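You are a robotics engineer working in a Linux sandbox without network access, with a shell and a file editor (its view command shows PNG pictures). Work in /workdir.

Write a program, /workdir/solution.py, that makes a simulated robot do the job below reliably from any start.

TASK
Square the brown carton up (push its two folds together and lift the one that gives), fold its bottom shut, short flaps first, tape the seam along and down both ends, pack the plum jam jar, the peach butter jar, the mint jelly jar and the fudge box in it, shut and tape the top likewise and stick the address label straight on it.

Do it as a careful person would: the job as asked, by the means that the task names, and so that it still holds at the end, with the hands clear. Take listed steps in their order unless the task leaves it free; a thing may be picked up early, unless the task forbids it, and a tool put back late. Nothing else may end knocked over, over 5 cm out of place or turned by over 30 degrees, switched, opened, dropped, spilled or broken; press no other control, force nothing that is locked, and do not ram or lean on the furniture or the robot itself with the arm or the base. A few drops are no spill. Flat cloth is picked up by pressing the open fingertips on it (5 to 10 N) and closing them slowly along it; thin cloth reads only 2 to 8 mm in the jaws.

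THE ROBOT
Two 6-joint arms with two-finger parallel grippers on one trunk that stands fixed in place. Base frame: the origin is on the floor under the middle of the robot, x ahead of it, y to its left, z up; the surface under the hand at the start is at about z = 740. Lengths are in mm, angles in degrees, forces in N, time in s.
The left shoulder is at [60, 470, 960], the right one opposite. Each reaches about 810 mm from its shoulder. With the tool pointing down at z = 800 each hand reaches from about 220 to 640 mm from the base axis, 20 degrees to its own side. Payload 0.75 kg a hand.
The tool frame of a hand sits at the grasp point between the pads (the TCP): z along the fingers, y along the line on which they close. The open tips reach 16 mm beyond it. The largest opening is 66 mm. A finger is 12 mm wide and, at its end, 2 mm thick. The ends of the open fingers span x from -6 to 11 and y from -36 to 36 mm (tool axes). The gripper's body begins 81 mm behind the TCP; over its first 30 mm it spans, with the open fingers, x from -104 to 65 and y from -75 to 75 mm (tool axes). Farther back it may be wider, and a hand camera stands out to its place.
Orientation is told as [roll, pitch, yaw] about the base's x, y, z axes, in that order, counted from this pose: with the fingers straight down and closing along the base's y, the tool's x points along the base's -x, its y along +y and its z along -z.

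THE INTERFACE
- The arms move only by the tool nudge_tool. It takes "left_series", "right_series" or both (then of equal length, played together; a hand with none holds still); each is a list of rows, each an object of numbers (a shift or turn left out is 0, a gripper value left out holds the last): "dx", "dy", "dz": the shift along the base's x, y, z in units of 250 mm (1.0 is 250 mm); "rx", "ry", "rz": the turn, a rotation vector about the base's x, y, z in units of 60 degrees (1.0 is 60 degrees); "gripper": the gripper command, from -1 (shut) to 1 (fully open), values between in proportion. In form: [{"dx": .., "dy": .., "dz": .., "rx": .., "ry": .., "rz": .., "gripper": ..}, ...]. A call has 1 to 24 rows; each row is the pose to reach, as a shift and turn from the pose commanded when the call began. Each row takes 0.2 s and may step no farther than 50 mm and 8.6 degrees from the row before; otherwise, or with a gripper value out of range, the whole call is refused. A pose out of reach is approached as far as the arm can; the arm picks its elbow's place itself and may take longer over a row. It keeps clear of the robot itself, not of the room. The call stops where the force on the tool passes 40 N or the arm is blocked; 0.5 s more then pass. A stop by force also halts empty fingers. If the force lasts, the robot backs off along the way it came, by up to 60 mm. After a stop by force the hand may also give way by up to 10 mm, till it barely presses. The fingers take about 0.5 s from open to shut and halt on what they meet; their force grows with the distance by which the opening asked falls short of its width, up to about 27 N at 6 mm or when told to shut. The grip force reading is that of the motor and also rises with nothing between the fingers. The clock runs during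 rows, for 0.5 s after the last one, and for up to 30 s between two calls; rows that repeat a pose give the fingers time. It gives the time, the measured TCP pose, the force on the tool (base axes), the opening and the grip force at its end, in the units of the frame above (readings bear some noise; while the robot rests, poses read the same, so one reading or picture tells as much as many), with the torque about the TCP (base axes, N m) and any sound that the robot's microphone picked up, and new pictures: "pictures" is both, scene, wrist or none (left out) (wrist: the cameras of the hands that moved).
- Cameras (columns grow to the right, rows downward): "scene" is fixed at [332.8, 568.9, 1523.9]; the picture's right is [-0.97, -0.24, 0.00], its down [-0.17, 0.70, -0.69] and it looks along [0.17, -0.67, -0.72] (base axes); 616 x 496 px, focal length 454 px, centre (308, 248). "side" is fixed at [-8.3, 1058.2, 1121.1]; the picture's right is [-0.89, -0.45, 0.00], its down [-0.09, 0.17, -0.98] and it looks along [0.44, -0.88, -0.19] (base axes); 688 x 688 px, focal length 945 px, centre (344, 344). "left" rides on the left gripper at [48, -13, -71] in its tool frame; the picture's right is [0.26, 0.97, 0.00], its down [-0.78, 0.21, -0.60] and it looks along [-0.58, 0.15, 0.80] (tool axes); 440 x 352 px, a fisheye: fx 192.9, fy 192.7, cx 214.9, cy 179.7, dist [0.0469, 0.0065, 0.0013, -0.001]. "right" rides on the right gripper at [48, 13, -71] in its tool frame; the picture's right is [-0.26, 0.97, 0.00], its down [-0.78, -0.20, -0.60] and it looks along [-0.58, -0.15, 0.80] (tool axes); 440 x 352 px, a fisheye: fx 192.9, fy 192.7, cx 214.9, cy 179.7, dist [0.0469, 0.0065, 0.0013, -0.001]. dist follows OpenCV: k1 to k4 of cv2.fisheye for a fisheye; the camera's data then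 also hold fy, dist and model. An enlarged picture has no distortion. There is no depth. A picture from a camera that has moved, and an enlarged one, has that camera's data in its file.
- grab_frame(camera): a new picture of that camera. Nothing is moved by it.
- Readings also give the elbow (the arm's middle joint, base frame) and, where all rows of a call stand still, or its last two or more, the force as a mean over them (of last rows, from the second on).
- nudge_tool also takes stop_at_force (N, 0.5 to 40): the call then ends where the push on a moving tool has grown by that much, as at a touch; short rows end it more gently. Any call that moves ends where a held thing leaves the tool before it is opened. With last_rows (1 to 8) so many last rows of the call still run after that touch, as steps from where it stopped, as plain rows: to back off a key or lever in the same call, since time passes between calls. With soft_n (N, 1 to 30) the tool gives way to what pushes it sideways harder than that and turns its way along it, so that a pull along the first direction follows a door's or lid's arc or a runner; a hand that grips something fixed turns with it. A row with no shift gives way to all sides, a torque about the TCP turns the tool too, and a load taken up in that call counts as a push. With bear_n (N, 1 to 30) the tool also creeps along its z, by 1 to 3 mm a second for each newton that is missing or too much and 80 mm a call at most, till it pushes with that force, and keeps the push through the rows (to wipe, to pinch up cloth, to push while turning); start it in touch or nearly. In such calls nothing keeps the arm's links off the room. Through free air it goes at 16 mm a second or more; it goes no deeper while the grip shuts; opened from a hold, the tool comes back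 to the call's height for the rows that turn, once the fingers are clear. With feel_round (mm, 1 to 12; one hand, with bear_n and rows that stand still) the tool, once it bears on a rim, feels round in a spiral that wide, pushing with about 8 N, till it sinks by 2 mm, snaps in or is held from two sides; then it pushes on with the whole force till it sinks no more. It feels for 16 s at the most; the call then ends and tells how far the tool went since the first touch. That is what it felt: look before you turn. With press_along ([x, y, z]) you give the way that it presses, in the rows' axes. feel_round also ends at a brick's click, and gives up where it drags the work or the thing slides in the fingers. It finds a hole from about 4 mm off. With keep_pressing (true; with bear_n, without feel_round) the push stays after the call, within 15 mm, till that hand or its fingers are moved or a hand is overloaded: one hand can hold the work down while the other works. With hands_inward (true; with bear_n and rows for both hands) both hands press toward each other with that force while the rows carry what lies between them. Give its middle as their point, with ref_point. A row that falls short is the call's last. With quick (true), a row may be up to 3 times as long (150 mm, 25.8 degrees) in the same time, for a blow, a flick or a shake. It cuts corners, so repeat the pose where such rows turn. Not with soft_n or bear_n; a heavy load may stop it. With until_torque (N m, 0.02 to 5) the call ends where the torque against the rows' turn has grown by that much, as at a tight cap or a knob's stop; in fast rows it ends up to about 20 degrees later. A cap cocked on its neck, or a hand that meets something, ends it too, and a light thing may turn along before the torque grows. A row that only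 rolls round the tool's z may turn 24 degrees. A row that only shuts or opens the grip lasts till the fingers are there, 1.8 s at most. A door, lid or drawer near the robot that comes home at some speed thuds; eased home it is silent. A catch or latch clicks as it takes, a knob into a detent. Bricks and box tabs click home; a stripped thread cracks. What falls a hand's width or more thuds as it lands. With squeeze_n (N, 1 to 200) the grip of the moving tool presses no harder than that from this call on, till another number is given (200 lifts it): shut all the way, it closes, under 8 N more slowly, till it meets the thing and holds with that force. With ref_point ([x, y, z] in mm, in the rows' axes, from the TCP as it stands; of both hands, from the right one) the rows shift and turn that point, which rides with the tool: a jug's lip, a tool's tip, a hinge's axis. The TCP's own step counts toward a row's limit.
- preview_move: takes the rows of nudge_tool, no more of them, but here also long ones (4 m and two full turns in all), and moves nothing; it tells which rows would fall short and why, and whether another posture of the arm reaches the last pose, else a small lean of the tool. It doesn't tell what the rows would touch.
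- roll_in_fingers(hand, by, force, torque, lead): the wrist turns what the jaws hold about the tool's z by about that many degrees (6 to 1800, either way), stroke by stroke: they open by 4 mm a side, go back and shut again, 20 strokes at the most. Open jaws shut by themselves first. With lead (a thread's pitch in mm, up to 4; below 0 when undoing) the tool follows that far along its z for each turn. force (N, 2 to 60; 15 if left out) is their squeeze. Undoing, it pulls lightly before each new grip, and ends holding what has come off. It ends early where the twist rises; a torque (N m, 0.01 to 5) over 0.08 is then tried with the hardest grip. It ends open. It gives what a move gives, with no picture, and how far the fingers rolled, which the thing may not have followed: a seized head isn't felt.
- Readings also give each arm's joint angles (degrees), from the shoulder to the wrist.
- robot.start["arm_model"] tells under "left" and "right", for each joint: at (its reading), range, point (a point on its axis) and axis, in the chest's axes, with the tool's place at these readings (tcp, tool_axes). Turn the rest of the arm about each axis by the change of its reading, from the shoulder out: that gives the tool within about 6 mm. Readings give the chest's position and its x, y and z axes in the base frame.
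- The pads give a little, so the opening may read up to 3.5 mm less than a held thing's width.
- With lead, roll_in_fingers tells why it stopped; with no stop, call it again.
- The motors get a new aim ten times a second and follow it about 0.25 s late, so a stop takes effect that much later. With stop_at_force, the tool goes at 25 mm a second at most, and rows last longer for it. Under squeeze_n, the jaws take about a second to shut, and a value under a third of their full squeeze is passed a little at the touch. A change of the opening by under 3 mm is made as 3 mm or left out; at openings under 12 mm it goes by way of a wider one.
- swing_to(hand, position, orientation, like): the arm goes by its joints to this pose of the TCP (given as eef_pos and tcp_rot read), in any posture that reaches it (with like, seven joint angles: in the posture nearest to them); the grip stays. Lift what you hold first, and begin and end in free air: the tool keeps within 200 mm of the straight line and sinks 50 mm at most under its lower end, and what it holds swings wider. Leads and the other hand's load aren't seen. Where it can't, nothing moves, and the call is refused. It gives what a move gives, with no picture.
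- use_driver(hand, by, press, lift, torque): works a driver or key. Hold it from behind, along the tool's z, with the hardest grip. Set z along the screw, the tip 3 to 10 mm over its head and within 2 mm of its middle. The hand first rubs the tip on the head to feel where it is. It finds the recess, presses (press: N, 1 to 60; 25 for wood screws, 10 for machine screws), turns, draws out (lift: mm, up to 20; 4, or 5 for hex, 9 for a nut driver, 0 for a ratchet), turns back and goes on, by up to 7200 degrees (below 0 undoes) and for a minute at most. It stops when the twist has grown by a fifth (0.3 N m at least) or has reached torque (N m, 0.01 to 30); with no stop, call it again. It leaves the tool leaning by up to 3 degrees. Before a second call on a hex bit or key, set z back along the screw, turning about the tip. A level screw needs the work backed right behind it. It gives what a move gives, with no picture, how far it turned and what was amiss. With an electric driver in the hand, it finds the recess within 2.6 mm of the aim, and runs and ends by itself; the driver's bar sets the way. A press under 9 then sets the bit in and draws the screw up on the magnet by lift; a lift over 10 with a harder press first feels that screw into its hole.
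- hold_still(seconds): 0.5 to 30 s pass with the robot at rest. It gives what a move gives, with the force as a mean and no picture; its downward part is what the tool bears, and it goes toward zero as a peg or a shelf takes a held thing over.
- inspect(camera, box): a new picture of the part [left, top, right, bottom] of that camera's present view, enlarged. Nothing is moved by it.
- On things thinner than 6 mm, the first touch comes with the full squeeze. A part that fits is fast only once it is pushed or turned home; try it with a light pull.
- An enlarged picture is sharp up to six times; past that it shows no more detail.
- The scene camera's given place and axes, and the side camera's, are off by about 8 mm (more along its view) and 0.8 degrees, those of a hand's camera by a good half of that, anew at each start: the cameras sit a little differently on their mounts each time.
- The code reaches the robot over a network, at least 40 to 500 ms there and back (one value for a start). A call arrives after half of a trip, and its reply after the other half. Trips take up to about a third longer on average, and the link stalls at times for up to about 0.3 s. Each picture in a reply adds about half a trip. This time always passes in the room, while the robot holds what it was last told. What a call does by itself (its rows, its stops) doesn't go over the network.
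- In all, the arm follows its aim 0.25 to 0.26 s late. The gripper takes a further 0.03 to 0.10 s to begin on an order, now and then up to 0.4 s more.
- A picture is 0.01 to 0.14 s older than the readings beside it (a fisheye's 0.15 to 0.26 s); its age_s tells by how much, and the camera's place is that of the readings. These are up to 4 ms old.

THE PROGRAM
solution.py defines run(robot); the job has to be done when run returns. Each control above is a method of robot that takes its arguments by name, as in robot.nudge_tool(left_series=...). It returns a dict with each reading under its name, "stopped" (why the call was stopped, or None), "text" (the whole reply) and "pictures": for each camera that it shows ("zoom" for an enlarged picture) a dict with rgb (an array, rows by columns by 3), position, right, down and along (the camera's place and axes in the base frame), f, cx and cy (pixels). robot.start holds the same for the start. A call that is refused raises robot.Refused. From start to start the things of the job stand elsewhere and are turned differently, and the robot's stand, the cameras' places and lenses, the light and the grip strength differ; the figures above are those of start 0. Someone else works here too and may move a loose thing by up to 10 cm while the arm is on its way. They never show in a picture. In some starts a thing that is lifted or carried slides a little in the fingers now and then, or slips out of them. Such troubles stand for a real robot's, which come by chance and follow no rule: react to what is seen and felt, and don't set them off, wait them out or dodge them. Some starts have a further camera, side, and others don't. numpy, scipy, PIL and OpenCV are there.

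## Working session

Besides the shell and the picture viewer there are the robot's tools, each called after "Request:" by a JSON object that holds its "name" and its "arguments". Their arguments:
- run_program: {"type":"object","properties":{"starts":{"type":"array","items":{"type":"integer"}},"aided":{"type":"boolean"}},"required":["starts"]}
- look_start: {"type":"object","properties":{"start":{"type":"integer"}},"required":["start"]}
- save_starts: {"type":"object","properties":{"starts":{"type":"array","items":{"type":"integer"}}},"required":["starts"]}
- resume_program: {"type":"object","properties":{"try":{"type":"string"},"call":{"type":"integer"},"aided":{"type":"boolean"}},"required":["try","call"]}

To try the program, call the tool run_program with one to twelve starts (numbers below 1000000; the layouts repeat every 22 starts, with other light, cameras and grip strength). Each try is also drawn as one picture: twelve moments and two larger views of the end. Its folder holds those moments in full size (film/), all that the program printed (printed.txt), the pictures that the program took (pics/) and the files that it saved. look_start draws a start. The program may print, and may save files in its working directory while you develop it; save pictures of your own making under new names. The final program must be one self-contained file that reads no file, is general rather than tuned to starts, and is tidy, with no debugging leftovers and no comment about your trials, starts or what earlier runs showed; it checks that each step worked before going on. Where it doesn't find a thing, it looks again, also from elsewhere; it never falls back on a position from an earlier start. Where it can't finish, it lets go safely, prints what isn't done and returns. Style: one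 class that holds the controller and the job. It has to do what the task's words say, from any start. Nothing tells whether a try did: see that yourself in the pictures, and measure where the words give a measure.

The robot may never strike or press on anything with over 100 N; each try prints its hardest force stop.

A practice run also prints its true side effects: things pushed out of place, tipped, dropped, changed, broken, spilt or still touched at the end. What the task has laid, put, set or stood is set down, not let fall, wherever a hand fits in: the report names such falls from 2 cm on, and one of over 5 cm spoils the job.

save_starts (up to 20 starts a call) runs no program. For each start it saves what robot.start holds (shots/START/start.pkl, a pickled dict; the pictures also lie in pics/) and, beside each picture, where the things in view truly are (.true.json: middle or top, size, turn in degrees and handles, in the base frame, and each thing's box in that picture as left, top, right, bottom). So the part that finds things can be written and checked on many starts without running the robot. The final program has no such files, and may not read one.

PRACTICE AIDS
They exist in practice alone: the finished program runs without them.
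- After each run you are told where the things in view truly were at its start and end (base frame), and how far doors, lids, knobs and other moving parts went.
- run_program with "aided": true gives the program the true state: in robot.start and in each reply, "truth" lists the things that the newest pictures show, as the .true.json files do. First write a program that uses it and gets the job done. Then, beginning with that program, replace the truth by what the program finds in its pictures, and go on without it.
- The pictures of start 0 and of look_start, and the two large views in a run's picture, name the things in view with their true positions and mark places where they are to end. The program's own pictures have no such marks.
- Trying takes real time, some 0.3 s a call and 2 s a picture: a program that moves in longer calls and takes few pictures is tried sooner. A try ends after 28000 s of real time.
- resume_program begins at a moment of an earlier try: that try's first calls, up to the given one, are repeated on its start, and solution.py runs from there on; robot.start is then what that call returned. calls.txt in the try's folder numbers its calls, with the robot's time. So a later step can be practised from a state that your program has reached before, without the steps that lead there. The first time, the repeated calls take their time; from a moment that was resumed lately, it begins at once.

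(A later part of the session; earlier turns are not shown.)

View /workdir/runs/080_start1/film.png

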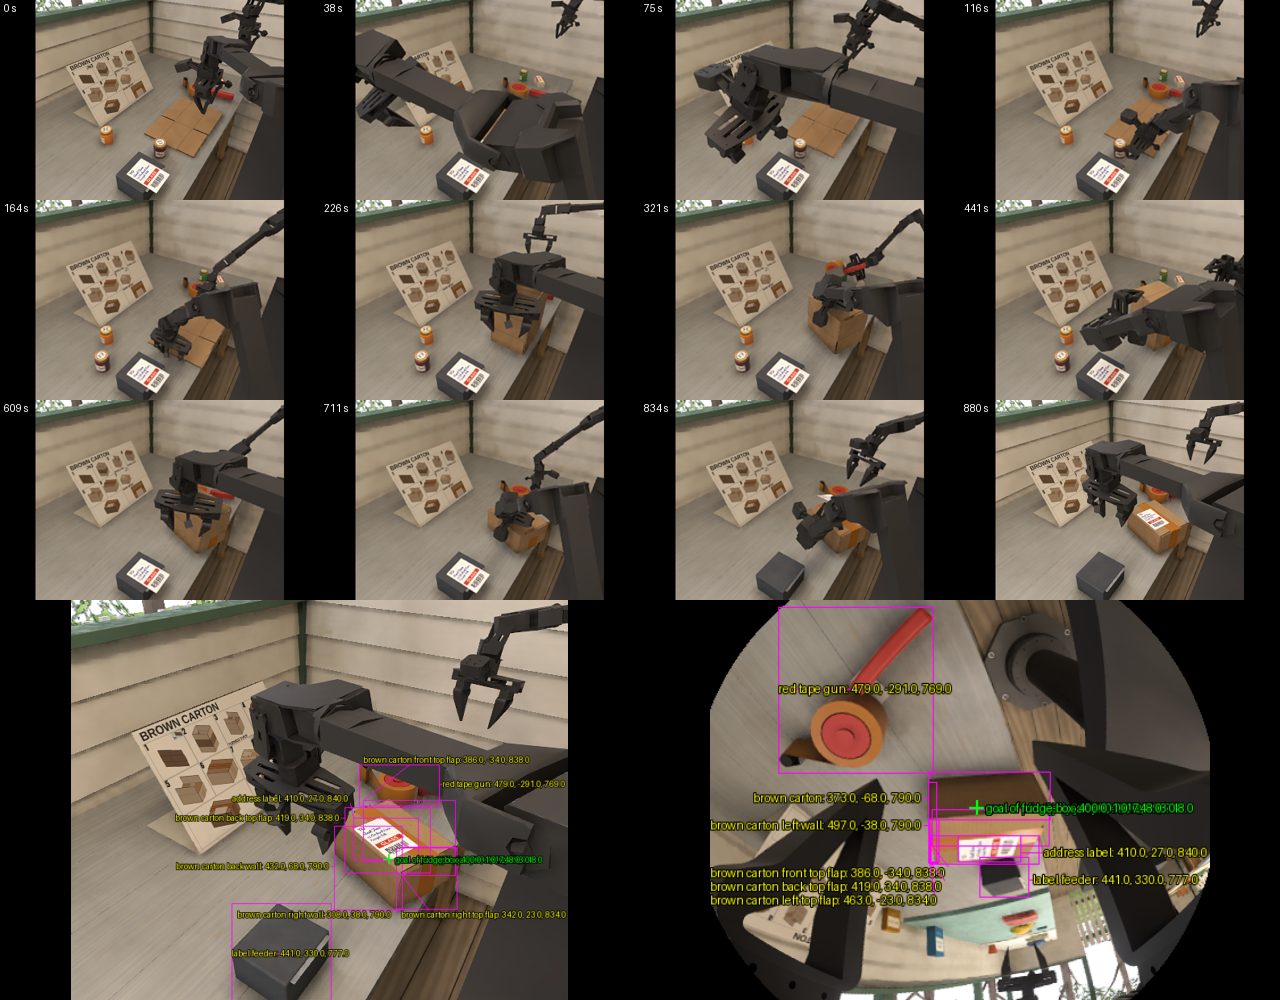

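```bash
cd /workdir && ./lg 80 13 open 130 | awk '/^== bottom/{exit} 1'; ./lg 80 5 open 130 | grep -v '^\[\|seen\|^err \[[-0-9. ]*\] *-*[0-9]*$\|picked\|^in\|^down\|squeezed\|set down' | cut -c1-110
```

```text
== open 190
! carton flat [500.1 98.2 740. ] -1.4 -13 0.86
err [3.3 3.7] -0.0 tilt 0 bbf=0 bw=178 fbf=0 lbf=0 lw=2 rbf=-0 rw=2
room 6 [450. 104. 740.] -10 | l e[-3 0 -1] F[4 -2 0] o66 | r e[0 2 1] F[-3 -3 -1] o66
dragged | l e[9 -4 15] F[7 -2 5] o0 | r e[10 1 14] F[10 7 4] o0
! carton flat [452.7 94.7 740. ] -7.6 1 0.86
err [2.1 -3.7] -0.2 tilt 0 btf=0 bw=178 fbf=0 lbf=0 lw=2 rtf=-0 rw=2
room 7 [450. 104. 740.] -10 | l e[-2 2 -1] F[4 -1 -1] o66 | r e[-1 -2 0] F[4 2 1] o66
dragged | l e[4 -10 15] F[5 -6 8] o0 | r e[8 -3 13] F[-4 -9 11] o0
! carton flat [452.5 104.7 740. ] -8.5 -5 0.86
err [2.2 3.1] -0.1 tilt 0 btf=0 bw=178 fbf=0 lbf=0 lw=2 rtf=-0 rw=2
room 14 [450. 104. 740.] -10 | l e[-2 3 0] F[3 0 1] o66 | r e[-2 -2 0] F[5 2 0] o66
floor [1.5 -1. ] | l e[0 1 7] F[-6 3 6] o66 | r e[3 0 4] F[-5 -5 6] o66
! blocked ['right']
flat 350 | l e[3 10 0] F[-3 7 2] o66 | r e[1 -9 -3] F[-4 -10 1] o66
gave 31 | l e[1 1 0] F[-4 2 3] o66 | r e[-4 0 -3] F[-1 -1 -3] o66
! carton flat [448.9 78.8 740. ] -9.0 0 0.95
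err [0.7 -6. ] -0.6 tilt 0 btf=0 bw=178 fbf=0 lbf=0 lw=2 rtf=0 rw=2
room -8 [450. 104. 740.] -10 | l e[-2 0 -1] F[3 0 0] o66 | r e[1 -1 3] F[1 2 -2] o66
dragged | l e[3 -11 14] F[4 -6 7] o0 | r e[12 -4 13] F[-6 -12 12] o0
! carton flat [452.4 104.1 740. ] -9.2 -25 0.86
err [1.8 0.3] 0.1 tilt 0 btf=0 fbf=0 lbf=0 ltf=0 lw=2 rtf=0 rw=2
room 15 [450. 104. 740.] -10 | l e[-2 2 0] F[4 0 1] o66 | r e[-1 -2 0] F[6 3 1] o66
floor [1.7 -0.2] | l e[2 -2 7] F[-6 3 11] o66 | r e[2 1 5] F[-6 -8 10] o65
flat 350 | l e[5 9 0] F[-1 10 6] o66 | r e[3 -10 -7] F[-6 -13 2] o66
gave 7 | l e[8 18 0] F[-2 15 8] o66 | r e[4 -8 -8] F[-2 -6 -2] o66
56 | l e[4 9 0] F[6 4 -1] o66 | r e[10 -7 16] F[5 -2 12] o66
57 | l e[5 15 -7] F[-5 14 2] o66 | r e[9 -7 11] F[4 -3 8] o66
square | l e[1 6 -5] F[2 4 0] o66 | r e[7 -3 15] F[-2 -8 12] o65
half | l e[-3 3 -9] F[1 2 -4] o66 | r e[6 -1 14] F[6 4 9] o66
bent | l e[6 13 -15] F[1 12 -5] o66 | r e[11 -14 9] F[2 -10 10] o66
! carton tube [439.7 -5.1 740. ] -0.5 72 0.91
err [2.5 -3.9] 0.8 tilt 0 bbf=0 btf=0 bw=107 lbf=0 rbf=0 rtf=0 rw=73
== stand 361
pinched | l e[6 2 -2] F[-1 7 6] o3 | r e[1 2 2] F[-2 -1 6] o2
stood | l e[-1 -1 3] F[7 -8 5] o2 | r e[-1 -2 2] F[8 6 5] o2
! carton standing [395.6 -9.4 911. ] -93.6 18 0.87
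err [4.2 -1.1] -2.2 tilt 90 bbf=-0.3 fbf=1.3 lbf=0 lw=90.6 rbf=0.1 rtf=0 rw=90.6
! crease_short_flaps:1089 ['stopped in row 3 (right hand): the held thing left the tool; the commanded pose is now the measured on
! crease_short_flaps:1089 ['stopped in row 4 (right hand): the held thing left the tool; the commanded pose is now the measured on
creased | l e[0 0 0] F[0 1 0] o8 | r e[0 0 0] F[2 2 2] o9
! carton standing [399.3 -15.7 911. ] -92.7 75 0.85
err [8.6 -2.3] -1.3 tilt 90 bbf=-0.8 fbf=-0.3 lbf=102.5 lw=87.3 rbf=102.6 rtf=0 rw=87.3
== open 148
! carton flat [471.8 104.8 740. ] -0.6 10 0.87
err [1.3 -3.3] -0.4 tilt 0 bw=178 fbf=0 lbf=0 ltf=0 lw=2 rbf=-0 rw=2
room -8 [450. 112. 740.] -10 | l e[-1 0 0] F[4 0 0] o66 | r e[0 1 0] F[-5 -4 -2] o66
dragged | l e[10 -4 15] F[5 -2 8] o0 | r e[15 -1 17] F[12 6 3] o0
! carton flat [457.7 109.1 740. ] -6.9 14 0.88
err [2.1 -3.3] -0.6 tilt 0 btf=0 bw=178 fbf=0 lbf=0 lw=2 rbf=-0 rw=2
room -2 [450. 112. 740.] -10 | l e[-1 1 0] F[1 0 0] o66 | r e[-1 0 -1] F[1 1 0] o66
dragged | l e[9 -3 16] F[3 -1 12] o0 | r e[12 -1 17] F[10 5 4] o0
! carton flat [452.9 110.6 740. ] -8.2 -4 0.87
err [0.6 -3.1] -1.0 tilt 0 btf=0 bw=178 fbf=0 lbf=0 lw=2 rbf=-0 rw=2
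room 7 [450. 112. 740.] -10 | l e[-2 1 0] F[2 0 -1] o66 | r e[-1 -1 -1] F[1 0 0] o66
dragged | l e[8 0 15] F[-1 2 14] o0 | r e[10 0 17] F[10 6 5] o0
! carton flat [454.9 111.6 740. ] -9.7 5 0.87
err [2. -2.1] -0.5 tilt 0 btf=0 bw=178 fbf=0 lbf=0 lw=2 rbf=-0 rw=2
room 10 [450. 112. 740.] -10 | l e[-1 2 -1] F[2 -1 0] o66 | r e[-1 0 0] F[0 1 0] o66
floor [2.4 1.8] | l e[0 -1 7] F[-14 6 17] o65 | r e[0 1 7] F[-9 -11 12] o65
flat 350 | l e[3 10 0] F[-2 13 8] o66 | r e[3 -10 -5] F[-8 -17 1] o66
gave 9 | l e[6 18 1] F[-3 19 12] o66 | r e[3 -6 -3] F[-1 -6 -2] o66
56 | l e[2 5 0] F[8 8 3] o66 | r e[8 -4 22] F[3 -3 11] o66
57 | l e[-3 7 -8] F[-4 12 2] o66 | r e[8 -3 20] F[4 -1 9] o66
square | l e[-3 -3 -4] F[1 2 0] o66 | r e[4 0 16] F[-3 -7 10] o66
half | l e[-5 -5 -7] F[4 -2 -4] o66 | r e[5 1 15] F[7 7 7] o66
bent | l e[5 13 -14] F[-1 17 -4] o66 | r e[13 -17 10] F[4 -11 9] o66
! carton tube [438.7 3.6 740. ] 1.7 91 0.88
err [1.6 2.3] 0.9 tilt 0 bbf=0 btf=0 bw=90 lbf=0 lw=90 rbf=-0 rtf=1.5 rw=90
== stand 256
pinched | l e[1 -1 0] F[-2 3 4] o2 | r e[2 -2 -1] F[-1 -4 2] o2
stood | l e[-1 0 6] F[6 -6 9] o2 | r e[0 -1 1] F[9 11 4] o2
! carton standing [387.8 12.6 911. ] -89.3 18 0.85
err [4.1 -3.9] -0.0 tilt 90 bbf=0 fbf=1.3 lbf=-0.4 ltf=0 lw=88.7 rbf=0.1 rtf=1.5 rw=88.7
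! crease_short_flaps:1089 ['stopped in row 3 (left hand): the held thing left the tool; the commanded pose is 
! crease_short_flaps:1089 ['stopped in row 3 (left hand): the held thing left the tool; the commanded pose is 
creased | l e[0 0 0] F[2 -2 2] o9 | r e[0 0 0] F[2 3 3] o13
! carton standing [393.2 11.4 911. ] -87.6 93 0.84
err [4.7 -3.6] -0.3 tilt 90 bbf=0 fbf=1.3 lbf=90 ltf=-0 lw=87.8 rbf=93.3 rtf=1.3 rw=87.8
== bottom 314
pinched | l e[3 -1 -1] F[-5 2 2] o2 | r e[-1 -1 2] F[-2 0 -1] o66
turned | l e[1 -3 -1] F[-1 3 2] o2 | r e[-1 -1 2] F[1 1 0] o66
! carton standing [395.1 35.8 911. ] -27.2 7 0.97
err [-1.8 4.6] -2.0 tilt 90 bbf=-0.2 btf=-0.1 bw=92.7 fbf=1.3 lbf=90 ltf=-0 lw=87.3 rbf=93.3 rw=87.3
right | l e[5 2 -2] F[2 6 2] o2 | r e[2 2 11] F[0 -3 9] o0
rolled | l e[4 1 -1] F[4 -4 0] o2 | r e[2 2 10] F[-2 -1 10] o0
hold | l e[1 -5 18] F[1 -1 14] o0 | r e[2 2 2] F[2 4 0] o50
! carton inverted [398.9 40.3 911. ] -26.2 96 0.98
err [-8.5 3.6] -0.0 tilt 90 bbf=85.1 bw=88.8 fbf=90.5 ftf=1.2 lbf=91.7 ltf=-0 lw=91.2 rbf=93.2 rw=91.2
== tape1 370
! grip [44. -0.6 -3.1] [0.7 -2.2 -0. ] 0.85
! grip [37.1 -0.7 -0.7] [-0.2 -4.4 -1.2] 0.76
! grip [37.9 -0.6 -2.3] [-0.2 -2.6 -0.5] 0.75
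! taped 3 6 3 True
! grip [37.3 0.1 -3.3] [-0.1 -4.3 13.4] 0.9
! laid
! carton inverted [397. 34.4 911. ] -26.2 128 0.88
err [-7.6 -2.6] 0.0 tilt 90 bbf=90.1 bw=88.8 fbf=90.5 lbf=91.6 lw=91.2 rbf=93.3 rw=91.2
== flip 486
! flip to (array([400., 30., 0.]), -22) 0.0
turned 1.7 | l e[11 9 0] F[6 10 0] o66 | r e[0 -3 -2] F[-6 -13 3] o66
! carton lying [394.3 30.9 946. ] -24.6 10 0.87
err [-6. -0.1] -1.1 tilt 89 bbf=90.1 btf=1.1 bw=88.8 fbf=90.4 ftf=-0.8 rbf=92.6 rtf=1.3 rw=91.2
turned 2.0 | l e[11 9 0] F[5 10 1] o66 | r e[0 -4 -5] F[-6 -12 3] o66
== pack 538
! carton open [398.2 30.9 840. ] -22.4 10 0.9
err [-0.8 -3.1] -0.2 tilt 90 btf=1.1 bw=88.8 ftf=-0.8 ltf=0.4 lw=91.2 rtf=1.3 rw=91.2
! carton open [396.6 29.3 840. ] -22.3 10 0.89
err [0.3 -1.7] -1.1 tilt 90 btf=1.1 bw=88.8 ftf=-0.8 ltf=0.4 lw=91.2 rtf=-0.8 rw=91.2 plum[-48 -39 -60]
! carton open [395.5 28. 840. ] -23.3 9 0.89
err [-1. -1.9] -1.1 tilt 90 btf=1.1 bw=88.8 ftf=-0.8 ltf=0.4 lw=91.2 rtf=-0.8 rw=91.2 plum[-52 -40 -60] peac[4
! blocked ['right']
! carton open [396. 26.6 840. ] -22.8 10 0.89
err [0. -3.] -0.6 tilt 90 btf=1.1 bw=88.8 ftf=-0.8 ltf=0.4 lw=91.2 rtf=-1.5 rw=91.2 plum[-52 -40 -60] peac[45 
== top 697
! carton open [395.2 26.3 840. ] -22.5 10 0.89
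err [-1. -2.7] -0.3 tilt 90 btf=1.1 bw=88.8 ftf=-1.1 ltf=0.4 lw=91.2 rtf=-1.5 rw=91.2 plum[-52 -39 -60] peac[4
near | l e[2 -1 7] F[1 -2 6] o0 | r e[8 -4 5] F[-2 -7 2] o66
far | l e[2 0 5] F[2 -1 5] o0 | r e[5 -1 6] F[-2 -6 3] o66
both | l e[1 1 0] F[2 -4 -2] o0 | r e[5 0 7] F[-2 -5 4] o66
left | l e[4 -3 11] F[0 0 13] o0 | r e[5 1 5] F[1 -3 4] o66
right | l e[5 -3 11] F[-1 1 15] o0 | r e[0 2 10] F[0 -4 10] o0
hold | l e[2 -6 18] F[-2 3 16] o0 | r e[-1 3 -1] F[2 5 -2] o50
! carton shut [396.1 31.2 840. ] -23.2 96 0.96
err [-2.4 2.5] 0.0 tilt 90 bbf=90 btf=84.8 bw=88.8 fbf=90.1 ftf=90.3 ltf=90 rbf=89.7 rtf=90 rw=91.2 plum[-51 -
== tape2 752
! grip [42.2 -0.4 -1.4] [0.2 -4.3 -0.7] 0.83
! blocked ['right']
! grip [35.2 0.1 -0.8] [-0.2 -5.1 -1.2] 0.72
! grip [36.7 -0.8 -1.8] [-0.3 -3.6 0.3] 0.7
! taped 3 6 3 False
! grip [34.1 0.7 -2.2] [-0. -3.7 14.5] 0.95
! laid
! carton shut [397.9 25.1 840. ] -21.6 65 0.85
err [1.7 -2.4] 1.7 tilt 90 btf=90.1 bw=88.8 ftf=90.2 ltf=89.9 lw=91.2 rtf=89.9 rw=91.2 plum[-50 -40 -60] peac[
== label 868
! searched address label 0.73 [1. 0. 0.] 0.0
label -70 | l e[0 -2 5] F[-2 2 5] o0 | r e[1 0 7] F[1 1 0] o66
pressed | l e[1 -2 2] F[0 2 -4] o0 | r e[2 4 13] F[-2 -2 11] o50
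! carton shut [405.6 33.3 840. ] -20.5 87 0.58
! carton shut [405.5 33.1 840. ] -21.0 86 0.58
! carton shut [405.2 34.8 840. ] -21.9 86 0.56
err [-3.6 -13. ] -0.3 tilt 90 bbf=90 btf=90.1 bw=88.8 ftf=90.2 ltf=89.8 lw=91.2 rbf=89.7 rtf=89.8 rw=91.2 plum
FAILED Unfinished('the carton was not found as it should be') ['label:1646', 'find_carton:1740', 'find_carton:
```

View /workdir/runs/080_start13/film.png

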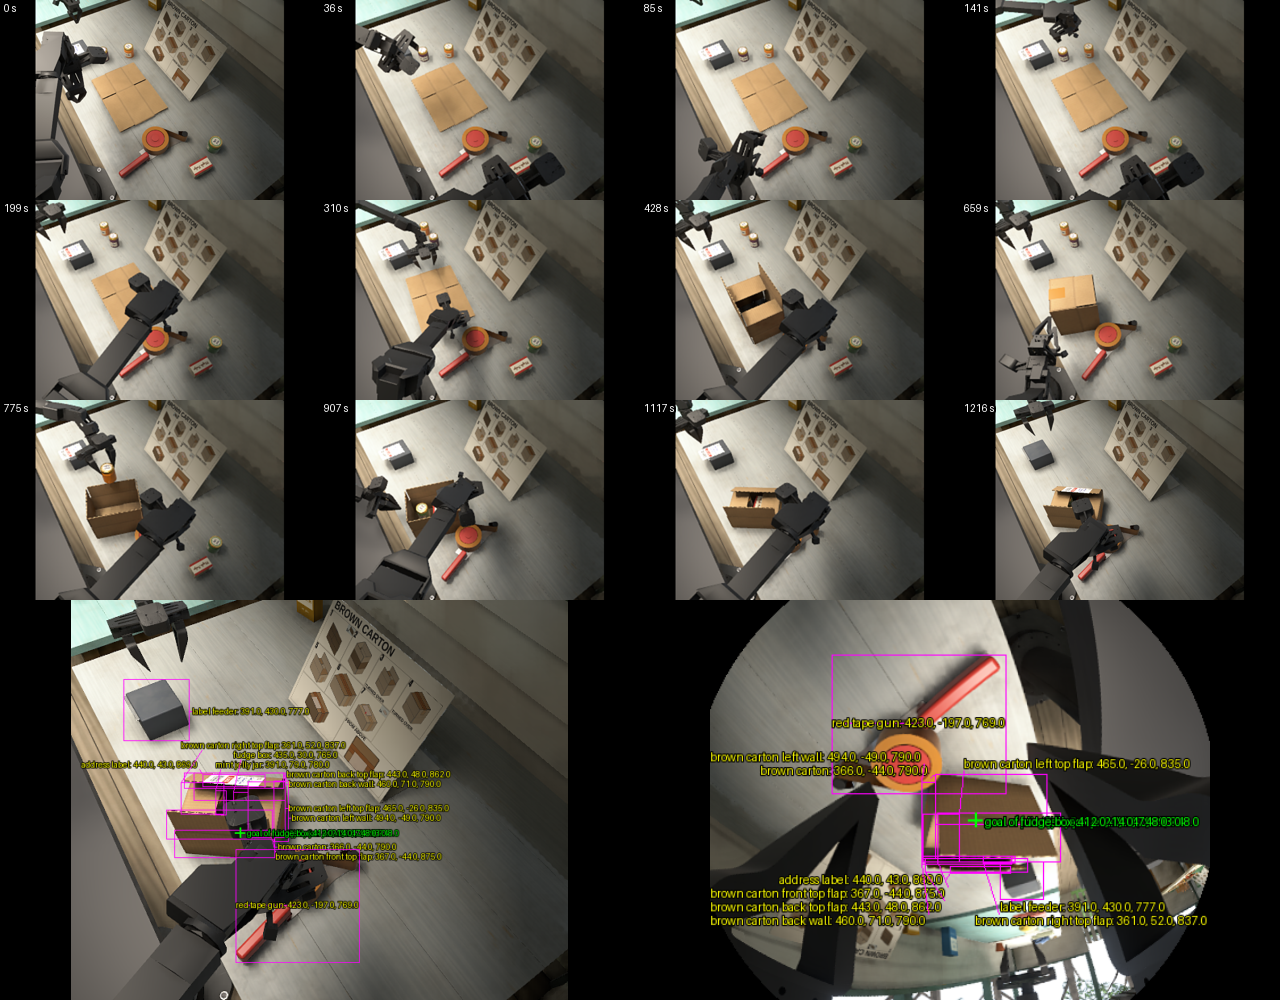

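```bash
cd /workdir && ./lg 80 1 tape1 100 | sed -n '6,32p'; ./lg 80 5 tape2 100 | sed -n '8,36p'; ./lg 79 7 tape2 100 | sed -n '2,26p'
```

```text
! grip [38.7 -0.3 -0.4] [0.1 -4.6 -2.3] 0.64
[145 -45 84] p-0.4 e [2 -1 -7] F-2
[116 -45 84] p1.5 e [3 0 -3] F-6
[110 -45 84 20] p5.6 e [10 -3 -2] F-6 r
[110 -32 84 20] p5.2 e [9 -3 -4] F-7 rr
[110 -20 84 20] p5.2 e [9 -3 -4] F-8 rr
[110 -8 84 20] p5.2 e [9 -3 -4] F-8 rrr
[116 -8 84] p-0.6 e [-2 0 -2] F-4 rrr
! grip [31.1 0.7 -0.6] [-0.1 -2.6 -4.5] 0.67
[116 26 86] p-0.5 e [-1 1 -4] F-7 rrr
[82 4 88] p-0.8 e [2 0 5] F2 rrr
[72 -8 88] p-2.2 e [3 0 14] F10 rrr
[55 -16 88] p-1.2 e [1 -4 24] F4 rrrsr
[-20 -14 86] p-0.8 e [2 -3 22] F4 rrrsrrr
[-75 -14 84] p-0.8 e [2 -3 23] F4 rrrsrrrr
[-128 -8 78] p-0.6 e [1 -3 10] F-6 rrrsrrrrr
[-132 -14 40] p-1.9 e [2 0 -2] F-4 rrrsrrrrr
! grip [33.9 0.2 -1.2] [-0.2 -4.2 -1.6] 0.64
[-132 -14 40] p-2.0 e [2 0 -3] F-6 rrrsrrrrr
[-116 -14 40] p-4.4 e [-7 -1 0] F-6 rrrsrrrrr
[-110 -14 40 -20] p-4.8 e [-8 -2 3] F-4 rrrsrrrrrrr
[-110 -14 40 -24] p-4.3 e [0 -1 2] F-7 rrrsrrrrrrr
[-110 -14 40 -28] p-4.1 e [1 -1 2] F-6 rrrsrrrrrrr
[-110 -14 40 -32] p-6.1 e [3 0 3] F-7 rrrsrrrrrrr
[-110 -14 40 -36] p-7.4 e [3 0 3] F-6 rrrsrrrrrrrs
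[-110 -32 40 -36] p-8.2 e [1 0 2] F-1 rrrsrrrrrrrs
[-110 -52 40 -36] p-7.3 e [1 1 3] F-1 rrrsrrrrrrrs
! blocked ['right']
[116 -45 84] p1.5 e [4 -1 -8] F-7
[110 -45 84 20] p7.0 e [13 -5 -6] F-7 r
[110 -32 84 20] p6.8 e [11 -5 -9] F-8 rsr
[110 -20 84 20] p6.4 e [12 -5 -9] F-8 rsrr
[110 -8 84 20] p6.2 e [12 -4 -10] F-9 rsrr
[116 -8 84] p0.0 e [1 -1 -8] F-2 rsrr
! grip [35.2 0.1 -0.8] [-0.2 -5.1 -1.2] 0.72
[116 26 86] p-0.4 e [-1 0 -10] F-6 rsrr
[82 4 88] p-0.7 e [1 1 11] F2 rsrr
[72 -8 88] p-0.8 e [5 0 23] F9 rsrrr
[55 -7 88] p-0.6 e [2 0 22] F1 rsrrrr
[-20 -8 86] p-0.6 e [2 2 22] F1 rsrrrrrr
[-75 -8 84] p-0.1 e [1 1 22] F1 rsrrrrrrr
[-128 -3 78] p-0.5 e [0 0 10] F-7 rsrrrrrrrr
[-132 -14 40] p-1.7 e [0 1 3] F-3 rsrrrrrrrr
! grip [36.7 -0.8 -1.8] [-0.3 -3.6 0.3] 0.7
[-132 -14 40] p-2.1 e [0 3 5] F-1 rsrrrrrrrr
[-116 -14 40] p-2.1 e [-1 0 -4] F-8 rsrrrrrrrr
[-110 -14 40 -20] p-12.1 e [-12 -2 -3] F-8 rsrrrrrrrrr
[-110 -32 40 -20] p-11.3 e [-13 -3 2] F-1 rsrrrrrrrrrr
[-110 -52 40 -20] p-11.3 e [-13 -2 2] F-1 rsrrrrrrrrrrr
[-110 -52 47 -20] p-8.7 e [-15 -2 0] F-8 rsrrrrrrrrrrrsrsrsr
[-110 -52 54 -20] p-8.1 e [-17 -2 1] F-7 rsrrrrrrrrrrrsrsrsrs
[-150 50 48] p-1.7 e [-1 -1 -5] F-8 rsrrrrrrrrrrrsrsrsrs
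[0 120 45] p-1.8 e [-3 -1 -6] F-8 rsrrrrrrrrrrrsrsrsrs
! taped 3 6 3 False
! grip [34.1 0.7 -2.2] [-0. -3.7 14.5] 0.95
! laid
[150 55 84] p-1.0 e [-3 2 -8] F-4 rrrrrrrrrrrrrrs
grip [50.1 1.4 5. ] [0.7 2.5 -0.4]
[145 -45 84] p-0.5 e [-5 3 -8] F-2 rrrrrrrrrrrrrrs
[116 -45 84] p-0.6 e [1 0 3] F-7
[110 -45 84 20] p6.5 e [15 -4 4] F-7 r
[110 -32 84 20] p5.5 e [15 -4 3] F-9 rr
[110 -20 84 20] p5.9 e [14 -3 4] F-8 rrr
[110 -8 84 20] p5.5 e [14 -4 4] F-7 rrr
[116 -8 84] p-0.9 e [1 -1 7] F-3 rrr
grip [44.7 2.3 3.5] [3.2 1.1 -0.6]
[116 26 86] p-0.6 e [1 0 3] F-7 rrr
[82 4 88] p-0.7 e [3 -1 13] F0 rrr
[72 -8 88] p-0.6 e [5 -1 21] F5 rrrr
[55 -9 88] p-0.5 e [3 -1 22] F1 rrrrr
[-20 -8 86] p-0.4 e [4 0 23] F0 rrrrrrr
[-75 -8 84] p-0.2 e [5 -1 21] F0 rrrrrrrr
[-128 -3 78] p-0.6 e [5 -1 16] F-5 rrrrrrrrr
[-132 -14 40] p-2.1 e [5 1 6] F-2 rrrrrrrrr
grip [45.2 1.1 0.9] [0.4 1.3 -0.2]
[-132 -14 40] p-2.2 e [4 1 7] F-3 rrrrrrrrr
[-116 -14 40] p-3.4 e [-3 -1 -4] F-7 rrrrrrrrr
[-110 -14 40 -20] p-12.9 e [-13 -3 -4] F-7 rrrrrrrrrr
[-110 -32 40 -20] p-12.1 e [-13 -4 1] F-2 rrrrrrrrrrr
[-110 -52 40 -20] p-11.8 e [-14 -3 2] F-1 rrrrrrrrrrrrsr
[-110 -52 47 -20] p-9.6 e [-15 -5 -4] F-8 rrrrrrrrrrrrsr
```

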